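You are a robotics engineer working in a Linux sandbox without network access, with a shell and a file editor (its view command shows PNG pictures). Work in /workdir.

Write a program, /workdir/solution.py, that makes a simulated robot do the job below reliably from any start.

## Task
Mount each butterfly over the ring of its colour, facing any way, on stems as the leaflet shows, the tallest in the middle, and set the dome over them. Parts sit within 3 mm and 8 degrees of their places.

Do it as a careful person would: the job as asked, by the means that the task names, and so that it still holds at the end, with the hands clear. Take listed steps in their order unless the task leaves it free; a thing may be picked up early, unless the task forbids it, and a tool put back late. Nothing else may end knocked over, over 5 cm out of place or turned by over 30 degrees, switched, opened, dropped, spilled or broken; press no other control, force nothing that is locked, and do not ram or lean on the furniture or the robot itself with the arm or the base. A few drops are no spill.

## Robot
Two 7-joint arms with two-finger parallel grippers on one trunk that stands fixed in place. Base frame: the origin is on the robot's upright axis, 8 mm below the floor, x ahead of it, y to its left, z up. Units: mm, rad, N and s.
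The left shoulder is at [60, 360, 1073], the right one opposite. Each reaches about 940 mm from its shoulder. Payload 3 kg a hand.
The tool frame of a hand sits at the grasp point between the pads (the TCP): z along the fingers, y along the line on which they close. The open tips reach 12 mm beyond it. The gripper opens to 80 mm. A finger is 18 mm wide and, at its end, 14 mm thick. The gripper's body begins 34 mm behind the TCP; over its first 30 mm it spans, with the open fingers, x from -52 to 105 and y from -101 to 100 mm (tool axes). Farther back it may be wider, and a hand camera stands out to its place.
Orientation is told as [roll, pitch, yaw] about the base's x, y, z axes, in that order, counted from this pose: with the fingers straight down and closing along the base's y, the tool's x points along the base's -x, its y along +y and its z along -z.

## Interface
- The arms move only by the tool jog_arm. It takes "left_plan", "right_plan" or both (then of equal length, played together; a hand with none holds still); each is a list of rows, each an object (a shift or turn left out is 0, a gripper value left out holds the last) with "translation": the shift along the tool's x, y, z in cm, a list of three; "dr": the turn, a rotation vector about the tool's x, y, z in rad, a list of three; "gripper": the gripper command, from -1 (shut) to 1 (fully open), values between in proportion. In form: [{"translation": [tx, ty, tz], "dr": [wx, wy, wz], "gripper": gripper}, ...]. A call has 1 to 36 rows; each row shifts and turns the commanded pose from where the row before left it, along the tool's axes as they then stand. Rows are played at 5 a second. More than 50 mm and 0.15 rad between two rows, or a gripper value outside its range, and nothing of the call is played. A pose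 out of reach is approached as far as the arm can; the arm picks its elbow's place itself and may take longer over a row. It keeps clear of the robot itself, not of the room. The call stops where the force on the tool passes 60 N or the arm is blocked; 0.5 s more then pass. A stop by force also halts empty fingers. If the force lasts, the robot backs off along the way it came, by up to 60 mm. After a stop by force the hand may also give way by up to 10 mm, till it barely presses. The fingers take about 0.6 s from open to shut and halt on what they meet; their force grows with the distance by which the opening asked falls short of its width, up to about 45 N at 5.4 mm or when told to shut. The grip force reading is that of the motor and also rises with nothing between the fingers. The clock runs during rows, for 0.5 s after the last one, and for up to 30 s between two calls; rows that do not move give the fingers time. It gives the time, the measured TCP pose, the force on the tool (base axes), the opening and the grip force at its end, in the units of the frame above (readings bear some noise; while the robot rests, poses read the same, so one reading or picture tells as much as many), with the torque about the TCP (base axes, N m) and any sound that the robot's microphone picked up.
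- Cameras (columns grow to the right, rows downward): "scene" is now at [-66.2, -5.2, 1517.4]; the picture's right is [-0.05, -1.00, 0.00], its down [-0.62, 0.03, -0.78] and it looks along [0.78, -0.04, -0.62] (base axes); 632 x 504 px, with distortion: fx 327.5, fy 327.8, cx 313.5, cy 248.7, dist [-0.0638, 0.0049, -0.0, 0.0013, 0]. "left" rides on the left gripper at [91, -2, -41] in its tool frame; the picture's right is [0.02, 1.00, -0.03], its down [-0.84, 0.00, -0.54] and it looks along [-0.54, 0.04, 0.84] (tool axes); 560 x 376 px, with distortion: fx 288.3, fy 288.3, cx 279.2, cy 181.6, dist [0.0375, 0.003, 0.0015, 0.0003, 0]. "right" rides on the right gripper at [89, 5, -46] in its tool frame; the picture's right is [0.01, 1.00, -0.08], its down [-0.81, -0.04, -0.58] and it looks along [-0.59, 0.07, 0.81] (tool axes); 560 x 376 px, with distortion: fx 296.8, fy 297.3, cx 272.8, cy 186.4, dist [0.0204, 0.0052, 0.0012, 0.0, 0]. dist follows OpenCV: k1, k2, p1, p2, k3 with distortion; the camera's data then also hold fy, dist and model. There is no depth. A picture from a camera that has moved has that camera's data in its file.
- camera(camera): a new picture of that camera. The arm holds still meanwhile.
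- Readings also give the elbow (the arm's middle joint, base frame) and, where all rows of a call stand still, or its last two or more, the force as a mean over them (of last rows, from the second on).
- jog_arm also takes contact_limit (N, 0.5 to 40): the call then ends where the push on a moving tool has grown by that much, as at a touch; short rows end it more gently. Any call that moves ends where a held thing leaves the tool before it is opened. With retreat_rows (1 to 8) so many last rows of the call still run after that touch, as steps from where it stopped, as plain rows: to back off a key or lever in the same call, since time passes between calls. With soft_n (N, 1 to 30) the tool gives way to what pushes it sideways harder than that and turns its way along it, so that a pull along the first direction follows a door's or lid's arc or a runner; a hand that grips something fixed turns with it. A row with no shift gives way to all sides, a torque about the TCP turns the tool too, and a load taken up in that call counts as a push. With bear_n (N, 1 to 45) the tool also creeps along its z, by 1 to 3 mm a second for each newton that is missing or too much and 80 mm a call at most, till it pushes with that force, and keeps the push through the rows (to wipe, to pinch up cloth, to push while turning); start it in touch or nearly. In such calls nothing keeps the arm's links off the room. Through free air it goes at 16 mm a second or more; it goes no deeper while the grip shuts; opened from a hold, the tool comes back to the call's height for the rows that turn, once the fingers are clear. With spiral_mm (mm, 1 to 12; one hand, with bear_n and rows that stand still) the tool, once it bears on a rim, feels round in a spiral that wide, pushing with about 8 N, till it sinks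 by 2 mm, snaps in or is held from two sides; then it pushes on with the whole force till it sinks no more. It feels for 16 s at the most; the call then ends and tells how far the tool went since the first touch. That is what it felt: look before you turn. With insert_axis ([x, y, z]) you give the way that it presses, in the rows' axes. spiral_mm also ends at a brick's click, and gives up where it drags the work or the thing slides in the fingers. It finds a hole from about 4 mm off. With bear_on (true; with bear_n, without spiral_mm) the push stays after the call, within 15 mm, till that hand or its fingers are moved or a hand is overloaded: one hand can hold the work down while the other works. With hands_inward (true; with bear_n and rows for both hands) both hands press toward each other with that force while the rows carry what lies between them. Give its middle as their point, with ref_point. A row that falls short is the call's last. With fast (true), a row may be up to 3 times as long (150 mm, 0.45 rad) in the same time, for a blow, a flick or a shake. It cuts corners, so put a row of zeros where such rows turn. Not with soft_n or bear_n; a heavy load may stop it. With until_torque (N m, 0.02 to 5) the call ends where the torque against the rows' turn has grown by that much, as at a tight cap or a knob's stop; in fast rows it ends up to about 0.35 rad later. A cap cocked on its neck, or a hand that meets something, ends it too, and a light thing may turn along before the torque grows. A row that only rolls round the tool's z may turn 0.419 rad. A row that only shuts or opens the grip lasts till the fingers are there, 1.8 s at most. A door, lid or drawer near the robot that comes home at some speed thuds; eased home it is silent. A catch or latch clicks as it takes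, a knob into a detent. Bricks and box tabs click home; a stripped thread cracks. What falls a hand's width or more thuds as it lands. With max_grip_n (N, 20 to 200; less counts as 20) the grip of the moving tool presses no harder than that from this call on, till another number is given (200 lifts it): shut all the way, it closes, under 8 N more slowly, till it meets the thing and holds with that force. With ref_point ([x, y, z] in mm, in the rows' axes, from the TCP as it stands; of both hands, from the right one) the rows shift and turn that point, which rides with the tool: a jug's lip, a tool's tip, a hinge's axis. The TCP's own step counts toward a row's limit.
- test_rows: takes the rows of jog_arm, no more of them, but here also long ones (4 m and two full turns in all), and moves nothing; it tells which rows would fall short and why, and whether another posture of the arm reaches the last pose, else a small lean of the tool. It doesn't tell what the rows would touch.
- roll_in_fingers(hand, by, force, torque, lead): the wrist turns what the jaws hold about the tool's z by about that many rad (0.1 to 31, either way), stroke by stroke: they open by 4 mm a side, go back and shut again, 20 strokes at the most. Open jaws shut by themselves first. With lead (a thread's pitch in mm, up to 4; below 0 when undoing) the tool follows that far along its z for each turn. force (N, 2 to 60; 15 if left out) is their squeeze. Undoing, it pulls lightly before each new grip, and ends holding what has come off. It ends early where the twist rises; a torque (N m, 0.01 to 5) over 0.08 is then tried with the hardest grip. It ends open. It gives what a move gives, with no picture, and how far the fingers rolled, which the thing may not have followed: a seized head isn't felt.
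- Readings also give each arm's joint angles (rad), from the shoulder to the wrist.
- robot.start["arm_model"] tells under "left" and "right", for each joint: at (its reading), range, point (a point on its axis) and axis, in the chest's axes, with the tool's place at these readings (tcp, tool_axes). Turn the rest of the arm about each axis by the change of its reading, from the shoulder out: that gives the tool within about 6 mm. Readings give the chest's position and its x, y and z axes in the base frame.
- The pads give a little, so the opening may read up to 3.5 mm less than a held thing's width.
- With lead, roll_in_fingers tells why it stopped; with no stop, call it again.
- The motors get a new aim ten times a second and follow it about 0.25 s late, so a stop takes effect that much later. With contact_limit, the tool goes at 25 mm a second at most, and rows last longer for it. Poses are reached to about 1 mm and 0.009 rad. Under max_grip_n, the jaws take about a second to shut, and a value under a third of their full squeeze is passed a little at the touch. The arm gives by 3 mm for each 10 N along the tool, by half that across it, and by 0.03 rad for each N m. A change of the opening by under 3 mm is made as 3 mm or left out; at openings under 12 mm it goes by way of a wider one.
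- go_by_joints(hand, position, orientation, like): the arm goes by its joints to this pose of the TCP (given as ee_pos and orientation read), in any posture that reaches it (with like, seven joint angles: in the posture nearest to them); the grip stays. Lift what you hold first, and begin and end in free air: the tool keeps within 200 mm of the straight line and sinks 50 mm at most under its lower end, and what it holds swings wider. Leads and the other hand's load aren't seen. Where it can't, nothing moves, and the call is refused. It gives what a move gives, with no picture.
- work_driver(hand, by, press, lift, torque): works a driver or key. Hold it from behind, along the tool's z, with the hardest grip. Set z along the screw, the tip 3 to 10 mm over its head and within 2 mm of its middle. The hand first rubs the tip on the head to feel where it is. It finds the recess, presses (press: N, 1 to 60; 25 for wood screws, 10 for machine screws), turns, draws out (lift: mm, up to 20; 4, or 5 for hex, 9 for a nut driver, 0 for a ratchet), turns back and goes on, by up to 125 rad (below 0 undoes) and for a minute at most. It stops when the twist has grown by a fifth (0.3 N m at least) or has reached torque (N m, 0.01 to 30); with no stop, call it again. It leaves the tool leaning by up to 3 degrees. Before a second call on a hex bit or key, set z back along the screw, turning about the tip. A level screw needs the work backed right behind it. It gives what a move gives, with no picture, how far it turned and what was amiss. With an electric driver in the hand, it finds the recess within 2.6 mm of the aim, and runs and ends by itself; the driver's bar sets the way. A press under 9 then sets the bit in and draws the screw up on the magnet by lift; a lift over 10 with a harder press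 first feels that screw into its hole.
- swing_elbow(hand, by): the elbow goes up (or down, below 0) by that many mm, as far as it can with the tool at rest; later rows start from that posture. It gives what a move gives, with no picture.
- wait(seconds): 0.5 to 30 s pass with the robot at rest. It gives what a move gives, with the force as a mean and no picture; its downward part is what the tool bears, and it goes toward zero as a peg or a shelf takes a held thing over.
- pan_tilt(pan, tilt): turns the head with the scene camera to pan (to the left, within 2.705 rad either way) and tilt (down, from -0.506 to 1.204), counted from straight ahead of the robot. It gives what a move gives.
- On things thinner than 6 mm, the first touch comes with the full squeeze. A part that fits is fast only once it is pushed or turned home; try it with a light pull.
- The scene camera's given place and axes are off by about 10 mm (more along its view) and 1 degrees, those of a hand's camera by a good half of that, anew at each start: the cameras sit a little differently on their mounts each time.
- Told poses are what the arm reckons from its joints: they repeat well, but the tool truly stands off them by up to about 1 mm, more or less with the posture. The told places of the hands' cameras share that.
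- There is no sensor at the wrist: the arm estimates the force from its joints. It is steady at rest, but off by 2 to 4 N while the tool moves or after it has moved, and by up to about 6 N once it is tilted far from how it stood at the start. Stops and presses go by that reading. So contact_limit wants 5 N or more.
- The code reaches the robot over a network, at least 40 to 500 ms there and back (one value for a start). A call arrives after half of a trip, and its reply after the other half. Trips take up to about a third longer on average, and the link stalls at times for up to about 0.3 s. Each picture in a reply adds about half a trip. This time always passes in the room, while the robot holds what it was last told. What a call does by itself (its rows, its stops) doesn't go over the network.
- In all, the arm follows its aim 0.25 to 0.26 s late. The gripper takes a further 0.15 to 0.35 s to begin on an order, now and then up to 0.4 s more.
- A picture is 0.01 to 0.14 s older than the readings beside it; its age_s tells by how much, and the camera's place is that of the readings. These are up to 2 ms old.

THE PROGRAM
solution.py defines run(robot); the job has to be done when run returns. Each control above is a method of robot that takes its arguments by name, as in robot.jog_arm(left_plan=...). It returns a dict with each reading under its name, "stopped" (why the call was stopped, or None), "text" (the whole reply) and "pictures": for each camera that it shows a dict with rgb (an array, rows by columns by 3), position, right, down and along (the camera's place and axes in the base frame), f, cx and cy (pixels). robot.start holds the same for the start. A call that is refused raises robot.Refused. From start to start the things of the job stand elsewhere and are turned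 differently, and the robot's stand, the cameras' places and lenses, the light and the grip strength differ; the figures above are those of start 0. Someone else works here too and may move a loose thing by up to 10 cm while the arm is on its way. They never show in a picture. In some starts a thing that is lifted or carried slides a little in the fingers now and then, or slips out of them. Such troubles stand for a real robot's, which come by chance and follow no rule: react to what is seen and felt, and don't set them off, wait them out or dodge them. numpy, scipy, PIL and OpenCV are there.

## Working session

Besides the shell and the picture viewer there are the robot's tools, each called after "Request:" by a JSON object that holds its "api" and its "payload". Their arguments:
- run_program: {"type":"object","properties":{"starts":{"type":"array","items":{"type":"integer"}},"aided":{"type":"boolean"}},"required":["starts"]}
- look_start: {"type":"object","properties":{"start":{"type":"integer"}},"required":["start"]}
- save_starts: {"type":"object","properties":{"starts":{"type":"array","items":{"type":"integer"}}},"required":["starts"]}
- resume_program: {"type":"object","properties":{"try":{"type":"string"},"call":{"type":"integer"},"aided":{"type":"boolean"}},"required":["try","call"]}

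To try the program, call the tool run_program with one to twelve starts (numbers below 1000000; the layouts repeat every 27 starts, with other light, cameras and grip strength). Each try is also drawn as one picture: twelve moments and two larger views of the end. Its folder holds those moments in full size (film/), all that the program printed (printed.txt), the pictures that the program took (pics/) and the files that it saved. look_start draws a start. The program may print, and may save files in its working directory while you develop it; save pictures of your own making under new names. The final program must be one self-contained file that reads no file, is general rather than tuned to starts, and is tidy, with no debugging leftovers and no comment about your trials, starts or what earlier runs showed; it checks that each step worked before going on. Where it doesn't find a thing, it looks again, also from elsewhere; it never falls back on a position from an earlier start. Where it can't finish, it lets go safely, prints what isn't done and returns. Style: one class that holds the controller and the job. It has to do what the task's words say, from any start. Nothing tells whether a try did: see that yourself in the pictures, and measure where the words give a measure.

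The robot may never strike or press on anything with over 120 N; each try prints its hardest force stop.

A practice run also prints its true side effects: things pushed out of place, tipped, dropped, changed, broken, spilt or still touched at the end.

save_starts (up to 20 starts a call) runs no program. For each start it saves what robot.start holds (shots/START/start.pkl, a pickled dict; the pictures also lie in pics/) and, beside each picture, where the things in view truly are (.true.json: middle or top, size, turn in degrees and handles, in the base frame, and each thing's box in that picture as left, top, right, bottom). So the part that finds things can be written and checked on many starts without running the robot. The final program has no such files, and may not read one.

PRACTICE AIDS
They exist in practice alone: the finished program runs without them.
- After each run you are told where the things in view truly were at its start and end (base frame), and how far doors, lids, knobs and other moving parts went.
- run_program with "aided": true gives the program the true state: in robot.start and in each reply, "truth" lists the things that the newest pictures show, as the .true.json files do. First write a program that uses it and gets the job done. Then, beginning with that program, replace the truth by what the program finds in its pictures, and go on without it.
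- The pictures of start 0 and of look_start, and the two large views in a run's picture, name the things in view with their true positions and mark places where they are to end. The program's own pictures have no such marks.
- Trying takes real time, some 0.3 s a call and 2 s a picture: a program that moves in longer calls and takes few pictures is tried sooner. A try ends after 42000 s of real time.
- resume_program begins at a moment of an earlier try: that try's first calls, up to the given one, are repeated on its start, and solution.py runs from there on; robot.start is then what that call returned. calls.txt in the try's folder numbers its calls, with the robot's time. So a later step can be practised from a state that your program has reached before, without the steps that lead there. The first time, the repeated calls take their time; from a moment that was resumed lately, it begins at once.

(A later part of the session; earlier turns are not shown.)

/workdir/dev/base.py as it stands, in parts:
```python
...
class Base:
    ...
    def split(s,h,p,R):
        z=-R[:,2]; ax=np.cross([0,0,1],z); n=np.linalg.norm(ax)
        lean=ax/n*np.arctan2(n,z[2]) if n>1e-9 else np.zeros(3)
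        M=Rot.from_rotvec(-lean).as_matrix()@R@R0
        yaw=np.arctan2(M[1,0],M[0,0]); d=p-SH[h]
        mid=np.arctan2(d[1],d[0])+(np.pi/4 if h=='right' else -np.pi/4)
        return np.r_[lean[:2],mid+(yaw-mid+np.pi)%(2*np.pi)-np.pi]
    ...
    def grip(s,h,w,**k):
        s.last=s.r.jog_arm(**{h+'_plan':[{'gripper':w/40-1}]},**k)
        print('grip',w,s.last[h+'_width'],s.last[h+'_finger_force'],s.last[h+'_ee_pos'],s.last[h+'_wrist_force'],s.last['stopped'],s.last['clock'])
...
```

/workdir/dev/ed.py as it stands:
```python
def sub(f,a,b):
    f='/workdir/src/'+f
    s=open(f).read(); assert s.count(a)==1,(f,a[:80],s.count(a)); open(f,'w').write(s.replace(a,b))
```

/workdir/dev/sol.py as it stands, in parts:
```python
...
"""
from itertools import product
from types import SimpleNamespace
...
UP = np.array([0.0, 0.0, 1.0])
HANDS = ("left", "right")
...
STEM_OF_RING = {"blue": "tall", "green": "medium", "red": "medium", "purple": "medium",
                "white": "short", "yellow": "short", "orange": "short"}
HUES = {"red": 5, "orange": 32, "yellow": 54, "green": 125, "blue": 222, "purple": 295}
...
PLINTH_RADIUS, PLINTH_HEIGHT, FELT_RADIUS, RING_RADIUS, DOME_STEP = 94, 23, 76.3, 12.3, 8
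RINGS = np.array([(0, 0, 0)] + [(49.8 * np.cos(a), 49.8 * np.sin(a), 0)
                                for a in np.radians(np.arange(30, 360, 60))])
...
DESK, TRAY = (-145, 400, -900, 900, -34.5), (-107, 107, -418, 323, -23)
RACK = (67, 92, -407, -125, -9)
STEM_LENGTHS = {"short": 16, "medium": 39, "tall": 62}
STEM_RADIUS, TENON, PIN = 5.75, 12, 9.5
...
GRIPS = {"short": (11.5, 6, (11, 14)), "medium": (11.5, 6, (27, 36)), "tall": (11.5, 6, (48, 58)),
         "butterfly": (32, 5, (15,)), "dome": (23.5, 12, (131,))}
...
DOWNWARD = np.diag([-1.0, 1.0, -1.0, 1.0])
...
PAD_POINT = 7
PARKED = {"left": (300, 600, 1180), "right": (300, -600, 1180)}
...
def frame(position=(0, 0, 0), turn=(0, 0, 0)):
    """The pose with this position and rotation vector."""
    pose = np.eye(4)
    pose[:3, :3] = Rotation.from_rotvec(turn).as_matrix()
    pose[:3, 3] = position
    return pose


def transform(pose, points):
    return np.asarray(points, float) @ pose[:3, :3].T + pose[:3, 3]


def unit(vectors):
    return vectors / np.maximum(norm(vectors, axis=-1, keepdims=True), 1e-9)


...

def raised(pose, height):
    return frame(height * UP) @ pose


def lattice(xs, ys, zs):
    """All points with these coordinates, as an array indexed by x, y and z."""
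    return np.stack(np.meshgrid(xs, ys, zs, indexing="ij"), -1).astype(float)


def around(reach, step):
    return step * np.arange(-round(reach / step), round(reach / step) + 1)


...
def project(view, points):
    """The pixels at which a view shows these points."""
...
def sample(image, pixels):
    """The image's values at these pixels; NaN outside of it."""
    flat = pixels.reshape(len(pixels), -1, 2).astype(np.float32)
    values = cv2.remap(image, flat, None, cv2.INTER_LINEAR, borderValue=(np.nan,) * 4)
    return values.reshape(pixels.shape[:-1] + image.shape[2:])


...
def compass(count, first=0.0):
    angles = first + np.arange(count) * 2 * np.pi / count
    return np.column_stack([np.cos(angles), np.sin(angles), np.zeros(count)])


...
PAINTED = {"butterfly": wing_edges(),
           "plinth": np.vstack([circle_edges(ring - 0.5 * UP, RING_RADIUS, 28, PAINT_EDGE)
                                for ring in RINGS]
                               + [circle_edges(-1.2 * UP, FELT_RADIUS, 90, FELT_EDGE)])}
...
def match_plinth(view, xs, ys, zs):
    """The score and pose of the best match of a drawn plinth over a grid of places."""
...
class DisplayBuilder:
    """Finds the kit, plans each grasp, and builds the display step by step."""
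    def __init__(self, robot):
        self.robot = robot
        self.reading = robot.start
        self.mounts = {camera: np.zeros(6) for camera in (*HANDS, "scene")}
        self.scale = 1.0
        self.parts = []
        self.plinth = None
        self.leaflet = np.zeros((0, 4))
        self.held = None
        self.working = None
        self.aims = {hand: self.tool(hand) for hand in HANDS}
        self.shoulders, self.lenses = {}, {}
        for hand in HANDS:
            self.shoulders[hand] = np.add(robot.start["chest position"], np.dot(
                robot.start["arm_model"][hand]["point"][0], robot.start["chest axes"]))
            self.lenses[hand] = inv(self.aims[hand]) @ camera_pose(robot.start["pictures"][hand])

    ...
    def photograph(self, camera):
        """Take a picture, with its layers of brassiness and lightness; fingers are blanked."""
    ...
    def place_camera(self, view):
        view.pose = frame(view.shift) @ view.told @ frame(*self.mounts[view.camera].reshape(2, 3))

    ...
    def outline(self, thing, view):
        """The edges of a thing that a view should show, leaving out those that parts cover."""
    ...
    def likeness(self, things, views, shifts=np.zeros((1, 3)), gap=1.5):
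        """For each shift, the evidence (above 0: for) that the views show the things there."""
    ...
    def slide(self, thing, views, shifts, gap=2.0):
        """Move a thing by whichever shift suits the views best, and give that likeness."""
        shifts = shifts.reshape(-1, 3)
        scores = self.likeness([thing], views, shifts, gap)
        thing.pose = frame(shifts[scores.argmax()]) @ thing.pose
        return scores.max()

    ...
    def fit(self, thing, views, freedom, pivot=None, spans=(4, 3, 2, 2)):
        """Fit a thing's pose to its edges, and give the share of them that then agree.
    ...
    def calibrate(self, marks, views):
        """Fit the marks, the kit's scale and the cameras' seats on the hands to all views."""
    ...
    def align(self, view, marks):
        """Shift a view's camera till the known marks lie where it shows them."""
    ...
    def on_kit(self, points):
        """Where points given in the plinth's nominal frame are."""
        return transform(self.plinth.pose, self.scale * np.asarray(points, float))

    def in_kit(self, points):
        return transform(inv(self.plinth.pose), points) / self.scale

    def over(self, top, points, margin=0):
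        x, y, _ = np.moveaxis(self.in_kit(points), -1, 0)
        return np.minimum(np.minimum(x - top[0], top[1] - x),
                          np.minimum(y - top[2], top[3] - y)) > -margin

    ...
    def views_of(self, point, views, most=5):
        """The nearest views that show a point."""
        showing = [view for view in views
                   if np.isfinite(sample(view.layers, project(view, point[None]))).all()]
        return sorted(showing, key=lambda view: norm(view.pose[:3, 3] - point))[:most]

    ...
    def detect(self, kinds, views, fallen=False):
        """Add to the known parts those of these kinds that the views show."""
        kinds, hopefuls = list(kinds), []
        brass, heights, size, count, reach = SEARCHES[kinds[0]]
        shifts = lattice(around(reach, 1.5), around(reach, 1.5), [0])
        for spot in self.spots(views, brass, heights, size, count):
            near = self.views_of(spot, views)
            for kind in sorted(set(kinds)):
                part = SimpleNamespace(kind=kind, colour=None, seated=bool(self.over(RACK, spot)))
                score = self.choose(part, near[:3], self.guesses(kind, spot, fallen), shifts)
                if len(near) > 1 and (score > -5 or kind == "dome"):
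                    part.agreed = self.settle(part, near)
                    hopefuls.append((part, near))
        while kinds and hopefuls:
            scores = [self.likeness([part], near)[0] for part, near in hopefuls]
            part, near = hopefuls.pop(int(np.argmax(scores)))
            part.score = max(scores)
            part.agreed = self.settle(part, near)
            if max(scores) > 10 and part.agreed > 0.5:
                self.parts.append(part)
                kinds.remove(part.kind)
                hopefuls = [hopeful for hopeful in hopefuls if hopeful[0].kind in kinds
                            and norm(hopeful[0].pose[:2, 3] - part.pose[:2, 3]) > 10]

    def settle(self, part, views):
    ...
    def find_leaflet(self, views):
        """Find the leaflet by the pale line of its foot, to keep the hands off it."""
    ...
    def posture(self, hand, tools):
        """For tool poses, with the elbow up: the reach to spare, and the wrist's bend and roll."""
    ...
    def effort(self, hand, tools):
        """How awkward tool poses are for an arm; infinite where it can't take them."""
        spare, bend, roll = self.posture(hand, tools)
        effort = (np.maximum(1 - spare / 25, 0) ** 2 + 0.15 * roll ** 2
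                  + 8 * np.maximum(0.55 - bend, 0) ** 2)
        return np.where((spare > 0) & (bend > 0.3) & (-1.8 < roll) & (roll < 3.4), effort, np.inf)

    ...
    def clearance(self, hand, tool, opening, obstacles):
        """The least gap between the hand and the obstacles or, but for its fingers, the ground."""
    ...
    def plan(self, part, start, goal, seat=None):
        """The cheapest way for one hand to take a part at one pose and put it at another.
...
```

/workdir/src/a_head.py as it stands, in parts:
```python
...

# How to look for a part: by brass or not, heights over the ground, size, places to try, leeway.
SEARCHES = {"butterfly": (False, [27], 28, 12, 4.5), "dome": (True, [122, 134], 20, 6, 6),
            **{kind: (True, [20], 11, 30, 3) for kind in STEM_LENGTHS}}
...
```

```bash
cd /workdir/src; cat > f_move.py <<'E'
    # ---- Moving -------------------------------------------------------------------------------

    def tool(self, hand):
        turn = Rotation.from_euler("xyz", self.reading[hand + "_orientation"]).as_rotvec()
        return frame(self.reading[hand + "_ee_pos"], turn) @ DOWNWARD

    def coordinates(self, hand, tool):
        """A tool's position, lean and yaw, the yaw counted within the wrist's range."""
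        axis = np.cross(tool[:3, 2], UP)
        lean = unit(axis) * np.arctan2(norm(axis), -tool[2, 2])
        level = frame(turn=-lean) @ tool @ DOWNWARD
        away = tool[:3, 3] - self.shoulders[hand]
        middle = np.arctan2(away[1], away[0]) + (np.pi / 4 if hand == "right" else -np.pi / 4)
        yaw = middle + (np.arctan2(level[1, 0], level[0, 0]) - middle + np.pi) % (2 * np.pi) - np.pi
        return np.array([*tool[:3, 3], *lean, yaw])

    def between(self, hand, start, end, stride=45):
        """Tool poses from after one up to another, no more than a row's length apart."""
        first, last = self.coordinates(hand, start), self.coordinates(hand, end)
        change = last - first
        count = 1 + int(max(norm(change[:3]) / stride, (norm(change[3:6]) + abs(change[6])) / 0.14))
        return [frame(at[:3], at[3:6]) @ frame(turn=at[6] * UP) @ DOWNWARD
                for at in np.linspace(first, last, count + 1)[1:]]

    def play(self, hand, poses, opening=None, rest=0, **options):
        """Lead the tool through these poses; tell whether it got there without a stop."""
        steps = [inv(before) @ after for before, after in zip([self.tool(hand), *poses], poses)]
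        rows = [{"translation": (step[:3, 3] / 10).tolist(),
                 "dr": Rotation.from_matrix(step[:3, :3]).as_rotvec().tolist()}
                for step in steps + [np.eye(4)] * rest]
        if opening is not None:
            rows[0]["gripper"] = float(np.clip(opening / 40 - 1, -1, 1))
        for first in range(0, len(rows), 36):
            self.reading = self.robot.jog_arm(**{hand + "_plan": rows[first:first + 36]}, **options)
            if self.reading["stopped"]:
                return False
        return True

    def go(self, hand, *tools, stride=45, **options):
        """Move by way of these poses, through free air."""
        poses = [pose for start, end in zip([self.tool(hand), *tools], tools)
                 for pose in self.between(hand, start, end, stride)]
        arrived = self.play(hand, poses, **options)
        self.check_hold()
        if not arrived:
            raise RuntimeError(f"the {hand} arm was stopped: {self.reading['stopped']}")

    def check_hold(self):
        if self.held and self.reading[self.held.hand + "_width"] < 3:
            kind, self.held = self.held.part.kind, None
            raise RuntimeError(f"the {kind} part left the fingers")

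    def overhead(self, hand, tool, height):
        """The pose at a height over a tool pose, drawn in as far as the arm's reach asks."""
        tool = raised(tool, max(height - tool[2, 3], 0))
        inward = unit((self.shoulders[hand] - tool[:3, 3]) * (1, 1, 0))
        return frame(inward * max(-1.1 * self.posture(hand, tool)[0], 0)) @ tool

    def is_free(self, hand, tool, margin):
        """Whether the hand, and what it holds, keeps this margin at a pose."""
        load = self.held.part if self.held else None
        obstacles = self.obstacles(load)
        gap = self.clearance(hand, tool, self.reading[hand + "_width"], obstacles)
        if load:
            balls = self.balls(SimpleNamespace(kind=load.kind, pose=tool @ self.held.pose))
            gaps = cdist(balls[:, :3], obstacles[:, :3]) - balls[:, 3:] - obstacles[:, 3]
            gap = gaps.min(initial=gap)
        return gap > margin

    def travel(self, hand, goal, opening=None):
        """Go up, across at the lowest safe height, and down to a pose."""
        start = self.tool(hand)
        hanging = norm(self.held.pose[:3, 3]) + TENON if self.held else 15
        lowest = max(self.plinth.pose[2, 3] + 70 + hanging, min(start[2, 3], goal[2, 3]))
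        for height in lowest + np.arange(0, 260, 20):
            corners = [self.overhead(hand, pose, height) for pose in (start, goal)]
            if all(self.is_free(hand, pose, 15) for pose in self.between(hand, *corners, 20)):
                break
        self.go(hand, *corners, goal, opening=opening, rest=1)

    def work_with(self, hand):
        """Give the work to a hand (or to none); the other goes back out of the way."""
        if self.working not in (None, hand):
            self.travel(self.working, frame(PARKED[self.working]) @ DOWNWARD)
        self.working = hand

    def look(self, hand, target, heading, dip, distance, lowest=150):
        """A picture of a place from about the given direction; None if the arm can't get there."""
        lens, tries = self.lenses[hand], []
        for veer, sink, back, squint in product(around(1.2, 0.2), np.arange(0, 0.7, 0.15),
                                                (0, 0.15, 0.3, 0.5), (0, 0.2)):
            aim = frame(target, (heading + veer) * UP) @ frame(turn=(0, dip - sink, 0))
            eye = transform(aim, (-distance * (1 + back), 0, 0))
            tilt = dip - sink - squint - np.arcsin(lens[2, 2])
            tool = (frame(eye, (heading + veer) * UP) @ frame(turn=(0, tilt, 0)) @ DOWNWARD
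                    @ frame(-lens[:3, 3]))
            if min(tool[2, 3], eye[2]) > self.plinth.pose[2, 3] + lowest:
                tries.append((abs(veer) + 2 * sink + 2 * back + 2 * squint, tool))
        for _, tool in sorted(tries, key=lambda pair: pair[0]):
            if np.isfinite(self.effort(hand, tool)) and self.is_free(hand, tool, 20):
                self.work_with(hand)
                self.travel(hand, tool, opening=80)
                return self.photograph(hand)
        return None

E
cat > g_job.py <<'E'
    # ---- The survey ---------------------------------------------------------------------------

    def nearest_hands(self, point):
        return sorted(HANDS, key=lambda hand: norm(point - self.shoulders[hand]))

    def find_plinth(self):
        """Find the plinth from the head, then from the nearer hand; give that hand's view."""
        for hand in sorted(HANDS, key=lambda hand: -abs(self.tool(hand)[1, 3])):
            self.go(hand, frame(PARKED[hand]) @ DOWNWARD)
        for gaze in (None, (0, 0.7), (0.5, 0.7), (-0.5, 0.7)):
            if gaze:
                self.reading = self.robot.pan_tilt(pan=gaze[0], tilt=gaze[1])
            score, pose = match_plinth(self.photograph("scene"), np.arange(300, 1200, 3),
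                                       np.arange(-800, 800, 3), np.arange(700, 1001, 25))
            if score < 0.42:
                continue
            self.plinth = SimpleNamespace(kind="plinth", pose=pose)
            x, y, z = middle = pose[:3, 3]
            view = self.look(self.nearest_hands(middle)[0], middle, yaw_of(pose), 0.9, 380, 220)
            if view:
                score, self.plinth.pose = match_plinth(view, x + around(220, 2), y + around(200, 2),
                                                       z + around(90, 15))
                if score > 0.45 and self.fit(self.plinth, [view], (20, 20, 20, 0, 0, 0.2)) > 0.4:
                    return view
        raise RuntimeError("the plinth is not to be seen")

    def tour(self, hand, stations, views):
        """Add a hand's views from these stations, and calibrate on the marks that they show."""
        marks = [self.plinth] + [part for part in self.parts if part.kind == "butterfly"]
        for y, heading, dip, distance in stations:
            view = self.look(hand, self.on_kit((0, y, 0)), yaw_of(self.plinth.pose) + heading, dip,
                             distance)
            if view and self.align(view, marks):
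                self.calibrate(marks, [other for other in views if other.shift.any()] + [view])
            if view:
                views.append(view)
        for view in views:
            self.place_camera(view)

    def missing(self):
        """The kinds of the parts whose places aren't known."""
        kinds = [*STEM_OF_RING.values(), *["butterfly"] * len(RINGS), "dome"]
        for part in self.parts:
            kinds.remove(part.kind)
        return kinds

    def detect_missing(self, views):
        for fallen, family in product((False, True), (["butterfly"], ["dome"], STEM_LENGTHS)):
            kinds = [kind for kind in self.missing() if kind in family]
            if kinds:
                self.detect(kinds, views, fallen)
        unnamed = [part for part in self.parts if part.kind == "butterfly" and not part.colour]
        if unnamed:
            names = sorted(set(STEM_OF_RING) - {part.colour for part in self.parts})
            fields = PAINTED["butterfly"][:, :3] - 2 * PAINTED["butterfly"][:, 6:9]
            patches = [transform(part.pose, self.scale * fields) for part in unnamed]
            for part, name in zip(unnamed, self.name_colours(patches, views, names)):
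                part.colour = name

    def name_colours(self, patches, views, names):
        """Share out colour names among patches of points, by their hue and saturation."""
        tints = []
        for patch in patches:
            seen = [sample(view.rgb, project(view, patch))
                    for view in self.views_of(patch.mean(0), views, 3)]
            hue, saturation, _ = colorsys.rgb_to_hsv(*np.nanmedian(np.vstack(seen), axis=0))
            tints.append(saturation * np.exp(2j * np.pi * hue))
        known = [0.7 * np.exp(1j * np.radians(HUES[name])) if name in HUES else 0 for name in names]
        _, chosen = linear_sum_assignment(abs(np.subtract.outer(tints, known)) ** 2)
        return [names[index] for index in chosen]

    def survey(self):
        """Look the whole kit over with both hands, and read the rings' colours."""
        views = [self.find_plinth()]
        self.calibrate([self.plinth], views)
        self.find_leaflet(views)
        for hand in self.nearest_hands(self.plinth.pose[:3, 3]):
            self.tour(hand, STATIONS[hand], views)
            if "butterfly" in self.missing():
                self.detect(["butterfly"] * self.missing().count("butterfly"), views)
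        marks = [self.plinth] + self.parts
        self.calibrate(marks, [view for view in views if view.shift.any() or self.align(view, marks)])
        self.find_leaflet(views)
        self.detect_missing(views)
        patches = [self.on_kit(ring + 9.5 * compass(16)) for ring in RINGS]
        return self.name_colours(patches, views, sorted(STEM_OF_RING))

    def search(self, kind, place):
        """Look for a missing part, first round a place and then all along the tray."""
        for target in [place] + [self.on_kit((20, y, TRAY[4])) for y in (-200, -420, 20, 260)]:
            views = []
            for heading in (0.0, 0.9, -0.9):
                view = self.look(self.nearest_hands(target)[0], target,
                                 yaw_of(self.plinth.pose) + heading, 1.0, 290)
                if view:
                    views.append(view)
                if view and len(views) > 1:
                    wanted = self.missing().count(kind)
                    self.detect_missing(views)
                    if self.missing().count(kind) < wanted:
                        return
        raise RuntimeError(f"a {kind} part is not to be found")

    # ---- Handling parts -----------------------------------------------------------------------

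    def close_in(self, move):
        """Measure a part from beside and from above its grasp; stay above it."""
        hand, part = move.hand, move.part
        aside = [raised(move.pick, height) @ frame((0, side, 0))
                 for height, side in product((75, 110), (55, -55, 30, -30))]
        aside = [tool for tool in aside
                 if np.isfinite(self.effort(hand, tool)) and self.is_free(hand, tool, 12)]
        self.work_with(hand)
        self.travel(hand, (aside + [raised(move.pick, 75)])[0], opening=move.opening)
        views = [self.photograph(hand)]
        grasp = inv(part.pose) @ move.pick
        if self.slide(part, views, lattice(around(6, 1), around(6, 1), [0])) < 0:
            raise RuntimeError(f"the {part.kind} part is no longer where it was")
        hover = raised(part.pose @ grasp, 35)
        self.go(hand, self.overhead(hand, hover, self.tool(hand)[2, 3]), hover, rest=1)
        views.append(self.photograph(hand))
        if self.settle(part, views) < 0.4:
            raise RuntimeError(f"the {part.kind} part doesn't show as it should")
        return part.pose @ grasp

    def take(self, move):
        """Grasp a part, and note how it sits in the fingers."""
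        hand, part = move.hand, move.part
        pick = self.close_in(move)
        self.go(hand, pick, stride=12)
        self.play(hand, [], opening=0, rest=1, max_grip_n=45 if part.kind == "dome" else 25)
        if abs(self.reading[hand + "_width"] + 1 - self.scale * GRIPS[part.kind][0]) > 3:
            self.play(hand, [], opening=move.opening, rest=1)
            raise RuntimeError(f"the fingers didn't close on the {part.kind} part")
        inside = inv(self.tool(hand)) @ pick @ inv(move.grip)
        tilt = np.arctan2(inside[0, 2], inside[2, 2])
        self.held = SimpleNamespace(hand=hand, part=part,
                                    pose=frame(inside[:3, 3] * (1, 0, 1), (0, tilt, 0)))

    def measure_held(self, view):
        """See how the part now sits in the fingers."""
        part, tool = self.held.part, self.tool(self.held.hand)
        part.pose, part.seated = tool @ self.held.pose, False
        pads = tool @ frame(PAD_POINT * UP)
        shifts = lattice(around(9, 1), [0], around(9, 1)).reshape(-1, 3)
        scores = self.likeness([part], [view], shifts @ tool[:3, :3].T)
        shift = shifts[(scores - 1.0 * norm(shifts, axis=1)).argmax()]
        part.pose = tool @ frame(shift) @ self.held.pose
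        slipped = norm(shift) > 1.2
        self.fit(part, [view], (3, 0.7, 3, 0.005, 0.1, 0) if slipped else (0.4, 0.7, 0.4, 0.005, 0.01, 0), pads)
        self.held.pose = inv(tool) @ part.pose

    def measure_plinth(self, view):
        """See where the plinth now is; what stands on it goes along."""
        before = self.plinth.pose
        self.slide(self.plinth, [view], lattice(around(5, 1), around(5, 1), [0]))
        agreed = self.fit(self.plinth, [view], (3, 3, 1.5, 0, 0, 0.004))
        for part in self.parts:
            if part.done:
                part.pose = self.plinth.pose @ inv(before) @ part.pose
        return agreed

    def bring(self, goal, height):
        """The tool pose that has the held part upright at a height over a point."""
        part = self.tool(self.held.hand) @ self.held.pose
        upright = frame(goal + height * UP, np.cross(part[:3, 2], UP)) @ frame(-part[:3, 3]) @ part
        return upright @ inv(self.held.pose)

    def lower(self, goal, depth=1.2):
        """Ease the held part down onto a point; give how far above it the part stops."""
        hand = self.held.hand
        tool = self.tool(hand)
        way = goal - (tool @ self.held.pose)[:3, 3]
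        above, end = frame(way * (1, 1, 0)) @ tool, frame(way - depth * UP) @ tool
        self.play(hand, [above] + self.between(hand, above, end, 2.2), contact_limit=7)
        self.check_hold()
        return (self.tool(hand) @ self.held.pose)[2, 3] - goal[2]

    def release(self):
        hand, part = self.held.hand, self.held.part
        part.pose, self.held = self.tool(hand) @ self.held.pose, None
        width, play, _ = GRIPS[part.kind]
        self.play(hand, [], opening=self.scale * width + play, rest=1)
        self.go(hand, raised(self.tool(hand), 45), stride=15, rest=1)

    def mount(self, move, job):
        """Carry the held part to its seat, put it home, and see that it sits there."""
        hand, part = move.hand, move.part
        heights = (112, 22) if part.kind == "dome" else (26,)
        self.travel(hand, raised(move.place, heights[0]))
        for height in heights:
            if height != heights[0]:
                self.go(hand, self.bring(self.on_kit(job.place), heights[0]),
                        self.bring(self.on_kit(job.place), height), stride=15, rest=1)
            view = self.photograph(hand)
            self.measure_held(view)
            self.measure_plinth(view)
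        for offset in [np.zeros(3), *(1.5 * compass(4)), *(3 * compass(8))]:
            goal = self.on_kit(job.place) + offset
            self.go(hand, self.bring(goal, 17), stride=10)
            if self.lower(goal) < 4:
                break
        self.release()
        part.seated = True
        view = self.photograph(hand)
        self.measure_plinth(view)
        part.pose[:3, 3] = self.on_kit(job.place)
        self.slide(part, [view], lattice([0], [0], np.arange(-2, 13)))
        agreed = self.fit(part, [view], (0.5, 0.5, 3, 0, 0, 0.2 * (part.kind == "butterfly")))
        if agreed < 0.4 or norm(part.pose[:3, 3] - self.on_kit(job.place)) > 3:
            raise RuntimeError(f"the {part.kind} part doesn't sit in its place")
        part.done = job.done = True

    # ---- The job ------------------------------------------------------------------------------

    def list_steps(self, colours):
        """The leaflet's steps, each a list of jobs: far rings first, low butterflies first."""
        stems, butterflies = [], []
        for ring, colour in sorted(zip(RINGS, colours), key=lambda pair: -pair[0][0]):
            kind = STEM_OF_RING[colour]
            stems.append(SimpleNamespace(kind=kind, colour=None, place=ring, done=False,
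                                         name=f"{kind} stem in the {colour} ring"))
            butterflies.append(SimpleNamespace(
                kind="butterfly", colour=colour, place=ring + STEM_LENGTHS[kind] * UP, done=False,
                name=f"{colour} butterfly", stem=stems[-1]))
        dome = SimpleNamespace(kind="dome", colour=None, place=-DOME_STEP * UP, done=False,
                               name="dome")
        by_size = {kind: [job for job in stems if job.kind == kind] for kind in STEM_LENGTHS}
        return [by_size["medium"] + by_size["tall"], by_size["short"],
                *([job for job in butterflies if job.stem.kind == kind] for kind in STEM_LENGTHS),
                [dome]]

    def advance(self, jobs):
        """Do one of these jobs."""
        options = []
        for job in jobs:
            parts = [part for part in self.parts
                     if (part.kind, part.colour, part.done) == (job.kind, job.colour, False)]
            moves = [self.plan(part, part.pose, frame(self.on_kit(job.place))) for part in parts]
            options += [(move, job) for move in moves if move]
            if any(move.cost < 3 for move, _ in options):
                break
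        if not options:
            lost = [job.kind for job in jobs if job.kind in self.missing()]
            if not lost:
                raise RuntimeError(f"there is no way to place the {jobs[0].name}")
            return self.search(lost[0], self.on_kit((0, -200, 0)))
        move, job = min(options, key=lambda option: option[0].cost)
        try:
            self.take(move)
            self.mount(move, job)
        except RuntimeError as trouble:
            print(trouble)
            self.parts = [part for part in self.parts if part is not move.part]
            self.search(job.kind, np.append(self.tool(move.hand)[:2, 3], self.on_kit((0, 0, TRAY[4]))[2]))

    def run(self):
        steps = self.list_steps(self.survey())
        try:
            for step in steps:
                for _ in range(len(step) + 3):
                    if jobs := [job for job in step if not job.done]:
                        self.advance(jobs)
        except RuntimeError as trouble:
            print(trouble)
        self.work_with(None)
        print("Not done:", [job.name for step in steps for job in step if not job.done])


def run(robot):
    DisplayBuilder(robot).run()
E
cd ../dev; python - <<'E'
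from ed import sub
sub('a_head.py','from itertools','import colorsys\nfrom itertools')
sub('a_head.py','''def raised(''','''def yaw_of(pose):
    return np.arctan2(pose[1, 0], pose[0, 0])


def raised(''')
sub('f_move.py','np.arctan2(level[1, 0], level[0, 0])','yaw_of(level)')
sub('d_find.py','''colour=None, seated=bool(self.over(RACK, spot)))''','''colour=None, done=False,
                                       seated=bool(self.over(RACK, spot)))''')
sub('b_more.py','''        self.aims = {hand: self.tool(hand) for hand in HANDS}
''','')
sub('b_more.py','inv(self.aims[hand])','inv(self.tool(hand))')
E
cat > wrap.py <<'E'
"development wrapper: logs calls and traces the controller"
import pickle,time,functools,numpy as np,traceback,sys,os
from scipy.spatial.transform import Rotation as Rot
np.set_printoptions(suppress=True,precision=1,linewidth=190)
class Log:
    def __init__(s,r):
        s._r=r; s.start=r.start; s.Refused=r.Refused; s.f=open('calls.pkl','wb'); pickle.dump(dict(r.start),s.f); s.n=0
    def __getattr__(s,name):
        def call(**k):
            try: rep=getattr(s._r,name)(**k)
            except s.Refused as e:
                pickle.dump((name,k,str(e)),s.f); s.f.flush(); raise
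            s.n+=1; pickle.dump((name,k,dict(rep)),s.f); s.f.flush(); return rep
        return call
class End(BaseException): pass
def calls(run):
    f=open(f'/workdir/runs/{run}/calls.pkl','rb'); L=[]
    try:
        while 1: L.append(pickle.load(f))
    except (EOFError,pickle.UnpicklingError): return L
class Replay:
    class Refused(Exception): pass
    def __init__(s,run,stop=1e9): s.L=calls(run); s.start=s.L[0]; s.n=0; s.stop=stop
    def __getattr__(s,name):
        def call(**k):
            if s.n+1>=len(s.L) or s.n>=s.stop or s.L[s.n+1][0]!=name: raise End(s.n)
            s.n+=1; return s.L[s.n][2]
        return call
def six(T): return np.r_[T[:3,3],np.degrees(Rot.from_matrix(T[:3,:3]).as_rotvec())]
def trace(B,out):
    inv=np.linalg.inv; B.allviews=[]; depth=[0]
    def say(*a): print(f"[{B.robot.n} {B.reading['clock']:.0f}]",*a,file=out,flush=True)
    B.say=say
    def hook(name,pre=None,post=None,quiet=False):
        if not hasattr(B,name): return
        f=getattr(B,name)
        def g(*a,**k):
            c=pre(*a,**k) if pre else None
            depth[0]+=quiet
            try: r=f(*a,**k)
            except Exception as e:
                if not hasattr(e,'said'): e.said=1; say('!!',name,repr(e))
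                raise
            finally: depth[0]-=quiet
            if post: post(r,c,*a,**k)
            return r
        setattr(B,name,g)
    def ph(r,c,cam): r.n=B.robot.n; B.allviews.append(r); del B.allviews[:-16]
    hook('photograph',post=ph)
    hook('fit',lambda t,*a,**k:t.pose,lambda r,c,t,v,*a,**k:depth[0] or say('  fit',t.kind,f'{r:.2f}',[int(B.outline(t,w).count) for w in v],'d',(t.pose-c)[:3,3],six(inv(c)@t.pose)[3:]))
    hook('slide',lambda t,*a,**k:t.pose,lambda r,c,t,*a,**k:depth[0] or say('  slide',t.kind,f'{r:.0f}',(t.pose-c)[:3,3]))
    hook('choose',quiet=True)
    hook('detect',lambda *a,**k:len(B.parts),lambda r,c,kinds,v,*a,**k:say('detect',len(kinds),kinds[0],len(v),a,' '.join(f"{p.kind[0]}{B.in_kit(p.pose[:3,3]).round().astype(int).tolist()}{'L' if p.pose[2,2]<.9 else ''}:{B.likeness([p],B.views_of(p.pose[:3,3],v))[0]:.0f}" for p in B.parts[c:])),True)
    hook('survey',post=lambda r,c:say('survey',r,B.plinth.pose[:3,3],round(B.scale,3),[np.r_[B.mounts[h][:3],B.mounts[h][3:]*1e3] for h in ('left','right')],'missing',B.missing(),[p.colour for p in B.parts if p.colour]))
    hook('take',lambda m:say('TAKE',m.part.kind,m.part.colour,m.hand,f'cost {m.cost:.1f} tilt',round(np.degrees(np.arctan2(-m.grip[0,2],-m.grip[2,2]))),'yaws',[round(np.degrees(B.coordinates(m.hand,t)[6])) for t in (m.pick,m.place)],B.in_kit(m.part.pose[:3,3])),lambda r,c,m:say('  held w',B.reading[m.hand+'_width'],(B.held.pose-inv(m.grip))[:3,3]))
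    hook('measure_held',lambda *a,**k:B.held.pose,lambda r,c,*a,**k:say('  inhand',(B.held.pose-c)[:3,3],six(inv(c)@B.held.pose)[3:],r))
    hook('lower',post=lambda r,c,g,*a,**k:say(f'  lower {r:.1f}',((B.tool(B.held.hand)@B.held.pose)[:3,3]-g)[:2],B.reading[B.held.hand+'_wrist_force']))
    hook('mount',post=lambda r,c,m,j:say('  DONE',j.name,m.part.pose[:3,3]-B.on_kit(j.place)))
    def pl(r,c,h,poses,*a,**k):
        e=six(inv(poses[-1])@B.tool(h)) if len(poses) else np.zeros(6)
        if not r or np.linalg.norm(e[:3])>5 or np.linalg.norm(e[3:])>2: say('  play',h,e,B.reading['stopped'],B.reading[h+'_width'],B.reading[h+'_wrist_force'],*([] if 'contact_limit' in k else [np.array(B.reading[h+'_joint angles'])]))
    hook('play',post=pl)
    for n in ('close_in','go','search','advance','set_down'): hook(n)
def main(robot,sol):
    t=time.time(); out=open('trace.txt','w'); B=sol.DisplayBuilder(Log(robot)); trace(B,out)
    try: B.run()
    except Exception: traceback.print_exc(file=out); print(traceback.format_exc()[-600:])
    print('real',round(time.time()-t),'calls',B.robot.n); out.close()
def replay(run,stop=1e9,out=None):
    import sol
    B=sol.DisplayBuilder(Replay(run,stop)); trace(B,out or open(os.devnull,'w'))
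    try: B.run()
    except End as e: print('replay ended',e)
    return B
E
cat > /workdir/mk.sh <<'E'
cd /workdir; cat src/*.py > dev/sol.py; python -m py_compile dev/sol.py || exit 1
if [ "$1" = final ]; then cp dev/sol.py solution.py; else cat > solution.py <<'F'
import sys; sys.path.insert(0,'/workdir/dev')
import sol, wrap
def run(robot): wrap.main(robot,sol)
F
fi
E
sh /workdir/mk.sh; df -h /workdir | tail -1; du -sh /workdir/runs
```

```text
/dev/vda        252G  1.9G   80G   3% /
326M	/workdir/runs
```

Request:
{"api": "run_program", "payload": {"starts": [21,20,22]}}

```text
start 21: the program ran to its end; ended at 14 s after 5 calls; force stops 0; side effects: none; picture: runs/012_start21/film.png
truly, at the start (base frame, mm): tall brass stem middle [744.0, -243.0, 882.0], turned 173.0 degrees; enamel butterfly middle [590.0, -60.0, 860.0], turned -95.0 degrees; medium brass stem middle [737.0, -56.0, 873.0], turned 11.0 degrees; enamel butterfly middle [590.0, 17.0, 860.0], turned -98.0 degrees; short brass stem middle [535.0, -186.0, 848.0], turned -91.0 degrees; enamel butterfly middle [664.0, -177.0, 860.0], turned -104.0 degrees; medium brass stem middle [737.0, -98.0, 873.0], turned 133.0 degrees; enamel butterfly middle [663.0, -21.0, 860.0], turned -77.0 degrees; short brass stem middle [766.0, -13.0, 859.0], turned 31.0 degrees; enamel butterfly middle [591.0, -216.0, 860.0], turned -87.0 degrees; medium brass stem middle [737.0, -140.0, 873.0], turned 103.0 degrees; enamel butterfly middle [664.0, -99.0, 860.0], turned -81.0 degrees; short brass stem middle [773.0, -142.0, 848.0], turned -11.0 degrees; enamel butterfly middle [591.0, -139.0, 860.0], turned -83.0 degrees; display dome middle [662.0, 421.0, 912.0], turned -174.0 degrees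; butterfly plinth middle [658.0, 165.0, 852.0], turned -90.0 degrees
truly, at the end (base frame, mm): tall brass stem middle [744.0, -243.0, 882.0], turned 173.0 degrees; enamel butterfly middle [590.0, -60.0, 860.0], turned -95.0 degrees; medium brass stem middle [737.0, -56.0, 873.0], turned 11.0 degrees; enamel butterfly middle [590.0, 17.0, 860.0], turned -98.0 degrees; short brass stem middle [535.0, -186.0, 848.0], turned -91.0 degrees; enamel butterfly middle [664.0, -177.0, 860.0], turned -104.0 degrees; medium brass stem middle [737.0, -98.0, 873.0], turned 133.0 degrees; enamel butterfly middle [663.0, -21.0, 860.0], turned -77.0 degrees; short brass stem middle [766.0, -13.0, 859.0], turned 31.0 degrees; enamel butterfly middle [591.0, -216.0, 860.0], turned -87.0 degrees; medium brass stem middle [737.0, -140.0, 873.0], turned 103.0 degrees; enamel butterfly middle [664.0, -99.0, 860.0], turned -81.0 degrees; short brass stem middle [773.0, -142.0, 848.0], turned -11.0 degrees; enamel butterfly middle [591.0, -139.0, 860.0], turned -83.0 degrees; display dome middle [662.0, 421.0, 912.0], turned -174.0 degrees; butterfly plinth middle [658.0, 165.0, 852.0], turned -90.0 degrees
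Traceback (most recent call last):
  File "/workdir/dev/wrap.py", line 66, in main
    try: B.run()
         ~~~~~^^
  File "/workdir/dev/sol.py", line 1076, in run
    steps = self.list_steps(self.survey())
                            ~~~~~~~~~~~^^
  File "/workdir/dev/wrap.py", line 40, in g
    try: r=f(*a,**k)
           ~^^^^^^^^
  File "/workdir/dev/sol.py", line 896, in survey
    self.tour(hand, STATIONS[hand], views)
                    ^^^^^^^^
NameError: name 'STATIONS' is not defined

real 15 calls 5

start 20: the program ran to its end; ended at 12 s after 5 calls; force stops 0; side effects: none; picture: runs/012_start20/film.png
truly, at the start (base frame, mm): tall brass stem middle [755.0, 36.0, 882.0], turned 128.0 degrees; enamel butterfly middle [606.0, 150.0, 858.0], turned -97.0 degrees; medium brass stem middle [757.0, -90.0, 870.0], turned -89.0 degrees; enamel butterfly middle [610.0, -84.0, 858.0], turned -85.0 degrees; short brass stem middle [733.0, 0.0, 857.0], turned 19.0 degrees; enamel butterfly middle [681.0, 34.0, 858.0], turned -79.0 degrees; medium brass stem middle [621.0, 429.0, 868.0], turned 88.0 degrees; enamel butterfly middle [680.0, 112.0, 858.0], turned -76.0 degrees; short brass stem middle [666.0, -142.0, 846.0], turned 10.0 degrees; enamel butterfly middle [607.0, 72.0, 858.0], turned -95.0 degrees; medium brass stem middle [754.0, 78.0, 870.0], turned -130.0 degrees; enamel butterfly middle [609.0, -6.0, 858.0], turned -83.0 degrees; short brass stem middle [633.0, -158.0, 846.0], turned -17.0 degrees; enamel butterfly middle [683.0, -44.0, 858.0], turned -103.0 degrees; display dome middle [670.0, 589.0, 910.0], turned -74.0 degrees; butterfly plinth middle [673.0, 299.0, 850.0], turned -89.0 degrees
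truly, at the end (base frame, mm): tall brass stem middle [755.0, 36.0, 882.0], turned 128.0 degrees; enamel butterfly middle [606.0, 150.0, 858.0], turned -97.0 degrees; medium brass stem middle [757.0, -90.0, 870.0], turned -89.0 degrees; enamel butterfly middle [610.0, -84.0, 858.0], turned -85.0 degrees; short brass stem middle [733.0, 0.0, 857.0], turned 19.0 degrees; enamel butterfly middle [681.0, 34.0, 858.0], turned -79.0 degrees; medium brass stem middle [621.0, 429.0, 868.0], turned 88.0 degrees; enamel butterfly middle [680.0, 112.0, 858.0], turned -76.0 degrees; short brass stem middle [666.0, -142.0, 846.0], turned 10.0 degrees; enamel butterfly middle [607.0, 72.0, 858.0], turned -95.0 degrees; medium brass stem middle [754.0, 78.0, 870.0], turned -130.0 degrees; enamel butterfly middle [609.0, -6.0, 858.0], turned -83.0 degrees; short brass stem middle [633.0, -158.0, 846.0], turned -17.0 degrees; enamel butterfly middle [683.0, -44.0, 858.0], turned -103.0 degrees; display dome middle [670.0, 589.0, 910.0], turned -74.0 degrees; butterfly plinth middle [673.0, 299.0, 850.0], turned -89.0 degrees
Traceback (most recent call last):
  File "/workdir/dev/wrap.py", line 66, in main
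    try: B.run()
         ~~~~~^^
  File "/workdir/dev/sol.py", line 1076, in run
    steps = self.list_steps(self.survey())
                            ~~~~~~~~~~~^^
  File "/workdir/dev/wrap.py", line 40, in g
    try: r=f(*a,**k)
           ~^^^^^^^^
  File "/workdir/dev/sol.py", line 896, in survey
    self.tour(hand, STATIONS[hand], views)
                    ^^^^^^^^
NameError: name 'STATIONS' is not defined

real 14 calls 5

start 22: the program ran to its end; ended at 15 s after 5 calls; force stops 0; side effects: none; picture: runs/012_start22/film.png
truly, at the start (base frame, mm): tall brass stem middle [731.0, -250.0, 885.0], turned 124.0 degrees; enamel butterfly middle [581.0, -218.0, 860.0], turned -101.0 degrees; medium brass stem middle [690.0, -420.0, 873.0], turned -104.0 degrees; enamel butterfly middle [600.0, -139.0, 860.0], turned -112.0 degrees; short brass stem middle [663.0, -145.0, 859.0], turned 10.0 degrees; enamel butterfly middle [562.0, -297.0, 860.0], turned -97.0 degrees; medium brass stem middle [721.0, -292.0, 873.0], turned -74.0 degrees; enamel butterfly middle [627.0, -355.0, 860.0], turned -118.0 degrees; short brass stem middle [489.0, -426.0, 847.0], turned -60.0 degrees; enamel butterfly middle [646.0, -275.0, 860.0], turned -93.0 degrees; medium brass stem middle [710.0, -335.0, 873.0], turned -43.0 degrees; enamel butterfly middle [665.0, -196.0, 860.0], turned -92.0 degrees; short brass stem middle [765.0, -311.0, 847.0], turned 153.0 degrees; enamel butterfly middle [543.0, -376.0, 860.0], turned -88.0 degrees; display dome middle [726.0, 304.0, 913.0], turned 12.0 degrees; butterfly plinth middle [706.0, -6.0, 852.0], turned -104.0 degrees
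truly, at the end (base frame, mm): tall brass stem middle [731.0, -250.0, 885.0], turned 124.0 degrees; enamel butterfly middle [581.0, -218.0, 860.0], turned -101.0 degrees; medium brass stem middle [690.0, -420.0, 873.0], turned -104.0 degrees; enamel butterfly middle [600.0, -139.0, 860.0], turned -112.0 degrees; short brass stem middle [663.0, -145.0, 859.0], turned 10.0 degrees; enamel butterfly middle [562.0, -297.0, 860.0], turned -97.0 degrees; medium brass stem middle [721.0, -292.0, 873.0], turned -74.0 degrees; enamel butterfly middle [627.0, -355.0, 860.0], turned -118.0 degrees; short brass stem middle [489.0, -426.0, 847.0], turned -60.0 degrees; enamel butterfly middle [646.0, -275.0, 860.0], turned -93.0 degrees; medium brass stem middle [710.0, -335.0, 873.0], turned -43.0 degrees; enamel butterfly middle [665.0, -196.0, 860.0], turned -92.0 degrees; short brass stem middle [765.0, -311.0, 847.0], turned 153.0 degrees; enamel butterfly middle [543.0, -376.0, 860.0], turned -88.0 degrees; display dome middle [726.0, 304.0, 913.0], turned 12.0 degrees; butterfly plinth middle [706.0, -6.0, 852.0], turned -104.0 degrees
Traceback (most recent call last):
  File "/workdir/dev/wrap.py", line 66, in main
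    try: B.run()
         ~~~~~^^
  File "/workdir/dev/sol.py", line 1076, in run
    steps = self.list_steps(self.survey())
                            ~~~~~~~~~~~^^
  File "/workdir/dev/wrap.py", line 40, in g
    try: r=f(*a,**k)
           ~^^^^^^^^
  File "/workdir/dev/sol.py", line 896, in survey
    self.tour(hand, STATIONS[hand], views)
                    ^^^^^^^^
NameError: name 'STATIONS' is not defined

real 15 calls 5
```

```bash
cd /workdir/dev; python - <<'E'
from ed import sub
sub('a_head.py','''
# How to look for a part''','''
# Each hand's survey views: the place along the tray, and the heading, dip and distance to it.
STATIONS = {"left": [(0, 0.9, 1.3, 270), (270, 0.3, 0.9, 350), (200, -1.0, 1.0, 350),
                     (0, -1.5, 1.25, 290), (-150, -0.6, 0.7, 340)],
            "right": [(-60, 0.7, 0.75, 330), (-230, 1.5, 1.3, 290), (-230, 0.0, 0.7, 340),
                      (-410, 0.2, 0.95, 310), (-370, -1.0, 1.1, 300)]}

# How to look for a part''')
E
cat > lint.py <<'E'
import dis,builtins,types,re,sol
src=open(sol.__file__).read()
def walk(c):
    for i in dis.get_instructions(c):
        if i.opname=='LOAD_GLOBAL' and not hasattr(sol,i.argval) and not hasattr(builtins,i.argval): print('UNDEFINED',i.argval,c.co_name)
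    for k in c.co_consts:
        if isinstance(k,types.CodeType): walk(k)
walk(compile(src,'x','exec'))
for a in set(re.findall(r'self\.(\w+)',src)):
    if not hasattr(sol.DisplayBuilder,a) and not re.search(r'self\.%s\b[^\n]*='%a,src.split('def __init__')[1].split('def ')[0]): print('ATTR',a)
for a in set(re.findall(r'def (\w+)',src))|{k for k in vars(sol) if k.isupper()}:
    if len(re.findall(r'\b%s\b'%a,src))<2 and a!='__init__': print('UNUSED',a)
print(len(src.split('\n')),'lines; long:',[i+1 for i,l in enumerate(src.split('\n')) if len(l)>100])
E
echo 'cd dev; python lint.py' >> ../mk.sh; sh ../mk.sh
```

```text
UNUSED PLINTH_HEIGHT
1096 lines; long: [56, 906, 974, 1079]
```

Request:
{"api": "run_program", "payload": {"starts": [21,22]}}

```text
start 21: the program ran to its end; ended at 398 s after 200 calls; force stops 0; side effects: none; picture: runs/013_start21/film.png
truly, at the start (base frame, mm): tall brass stem middle [744.0, -243.0, 882.0], turned 173.0 degrees; enamel butterfly middle [590.0, -60.0, 860.0], turned -95.0 degrees; medium brass stem middle [737.0, -56.0, 873.0], turned 11.0 degrees; enamel butterfly middle [590.0, 17.0, 860.0], turned -98.0 degrees; short brass stem middle [535.0, -186.0, 848.0], turned -91.0 degrees; enamel butterfly middle [664.0, -177.0, 860.0], turned -104.0 degrees; medium brass stem middle [737.0, -98.0, 873.0], turned 133.0 degrees; enamel butterfly middle [663.0, -21.0, 860.0], turned -77.0 degrees; short brass stem middle [766.0, -13.0, 859.0], turned 31.0 degrees; enamel butterfly middle [591.0, -216.0, 860.0], turned -87.0 degrees; medium brass stem middle [737.0, -140.0, 873.0], turned 103.0 degrees; enamel butterfly middle [664.0, -99.0, 860.0], turned -81.0 degrees; short brass stem middle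 [773.0, -142.0, 848.0], turned -11.0 degrees; enamel butterfly middle [591.0, -139.0, 860.0], turned -83.0 degrees; display dome middle [662.0, 421.0, 912.0], turned -174.0 degrees; butterfly plinth middle [658.0, 165.0, 852.0], turned -90.0 degrees
truly, at the end (base frame, mm): tall brass stem middle [667.0, 177.0, 869.0], turned -46.0 degrees; enamel butterfly middle [590.0, -60.0, 860.0], turned -95.0 degrees; medium brass stem middle [701.0, 190.0, 880.0], turned 42.0 degrees; enamel butterfly middle [590.0, 17.0, 860.0], turned -98.0 degrees; short brass stem middle [535.0, -186.0, 848.0], turned -91.0 degrees; enamel butterfly middle [664.0, -177.0, 860.0], turned -104.0 degrees; medium brass stem middle [658.0, 116.0, 880.0], turned 133.0 degrees; enamel butterfly middle [663.0, -21.0, 860.0], turned -77.0 degrees; short brass stem middle [766.0, -13.0, 859.0], turned 31.0 degrees; enamel butterfly middle [591.0, -216.0, 860.0], turned -87.0 degrees; medium brass stem middle [631.0, 215.0, 869.0], turned 146.0 degrees; enamel butterfly middle [664.0, -99.0, 860.0], turned -81.0 degrees; short brass stem middle [773.0, -142.0, 848.0], turned -11.0 degrees; enamel butterfly middle [591.0, -139.0, 860.0], turned -83.0 degrees; display dome middle [662.0, 421.0, 912.0], turned -174.0 degrees
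truly, parts that move: curling wand switch turns from 0 (shut) to 50 (open) degrees: -0 at the start, -0 to -0 on the way, -0 at the end; roller drawer slides from 0 (shut) to 240 (open) mm: 0 at the start, 0 to 0 on the way, 0 at the end; wide middle drawer slides from 0 (shut) to 240 (open) mm: 0 at the start, 0 to 0 on the way, 0 at the end
the medium part doesn't sit in its place
the medium part doesn't show as it should
the tall part doesn't sit in its place
a tall part is not to be found
Not done: ['medium stem in the purple ring', 'tall stem in the blue ring', 'short stem in the yellow ring', 'short stem in the white ring', 'short stem in the orange ring', 'yellow butterfly', 'white butterfly', 'orange butterfly', 'green butterfly', 'red butterfly', 'purple butterfly', 'blue butterfly', 'dome']
real 478 calls 200

start 22: the program ran to its end; ended at 293 s after 158 calls; force stops 0; side effects: none; picture: runs/013_start22/film.png
truly, at the start (base frame, mm): tall brass stem middle [731.0, -250.0, 885.0], turned 124.0 degrees; enamel butterfly middle [581.0, -218.0, 860.0], turned -101.0 degrees; medium brass stem middle [690.0, -420.0, 873.0], turned -104.0 degrees; enamel butterfly middle [600.0, -139.0, 860.0], turned -112.0 degrees; short brass stem middle [663.0, -145.0, 859.0], turned 10.0 degrees; enamel butterfly middle [562.0, -297.0, 860.0], turned -97.0 degrees; medium brass stem middle [721.0, -292.0, 873.0], turned -74.0 degrees; enamel butterfly middle [627.0, -355.0, 860.0], turned -118.0 degrees; short brass stem middle [489.0, -426.0, 847.0], turned -60.0 degrees; enamel butterfly middle [646.0, -275.0, 860.0], turned -93.0 degrees; medium brass stem middle [710.0, -335.0, 873.0], turned -43.0 degrees; enamel butterfly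 middle [665.0, -196.0, 860.0], turned -92.0 degrees; short brass stem middle [765.0, -311.0, 847.0], turned 153.0 degrees; enamel butterfly middle [543.0, -376.0, 860.0], turned -88.0 degrees; display dome middle [726.0, 304.0, 913.0], turned 12.0 degrees; butterfly plinth middle [706.0, -6.0, 852.0], turned -104.0 degrees
truly, at the end (base frame, mm): tall brass stem middle [731.0, -251.0, 885.0], turned 124.0 degrees; enamel butterfly middle [581.0, -219.0, 860.0], turned -101.0 degrees; medium brass stem middle [755.0, 6.0, 881.0], turned -65.0 degrees; enamel butterfly middle [600.0, -139.0, 860.0], turned -112.0 degrees; short brass stem middle [641.0, -167.0, 846.0], turned 154.0 degrees; enamel butterfly middle [562.0, -298.0, 860.0], turned -97.0 degrees; medium brass stem middle [716.0, -45.0, 870.0], turned -61.0 degrees; enamel butterfly middle [627.0, -355.0, 860.0], turned -118.0 degrees; short brass stem middle [489.0, -426.0, 847.0], turned -60.0 degrees; enamel butterfly middle [646.0, -276.0, 860.0], turned -93.0 degrees; medium brass stem middle [688.0, -151.0, 846.0], turned 84.0 degrees; enamel butterfly middle [665.0, -198.0, 860.0], turned -87.0 degrees; short brass stem middle [765.0, -311.0, 847.0], turned 153.0 degrees; enamel butterfly middle [543.0, -377.0, 860.0], turned -88.0 degrees; display dome middle [726.0, 303.0, 913.0], turned 12.0 degrees; rose face cloth middle [555.0, -657.0, 831.0], its own corners [[631.0, -814.0, 831.0], [712.0, -589.0, 831.0], [485.0, -506.0, 831.0], [404.0, -731.0, 831.0]], 100% lying open
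truly, parts that move: curling wand switch turns from 0 (shut) to 50 (open) degrees: -0 at the start, -0 to -0 on the way, -0 at the end; roller drawer slides from 0 (shut) to 240 (open) mm: 36.6 at the start, 36.6 to 36.6 on the way, 36.6 at the end
the medium part doesn't sit in its place
the medium part doesn't show as it should
the medium part doesn't show as it should
the medium part doesn't sit in its place
a medium part is not to be found
Not done: ['medium stem in the red ring', 'medium stem in the purple ring', 'tall stem in the blue ring', 'short stem in the yellow ring', 'short stem in the white ring', 'short stem in the orange ring', 'yellow butterfly', 'white butterfly', 'orange butterfly', 'green butterfly', 'red butterfly', 'purple butterfly', 'blue butterfly', 'dome']
real 313 calls 158
```

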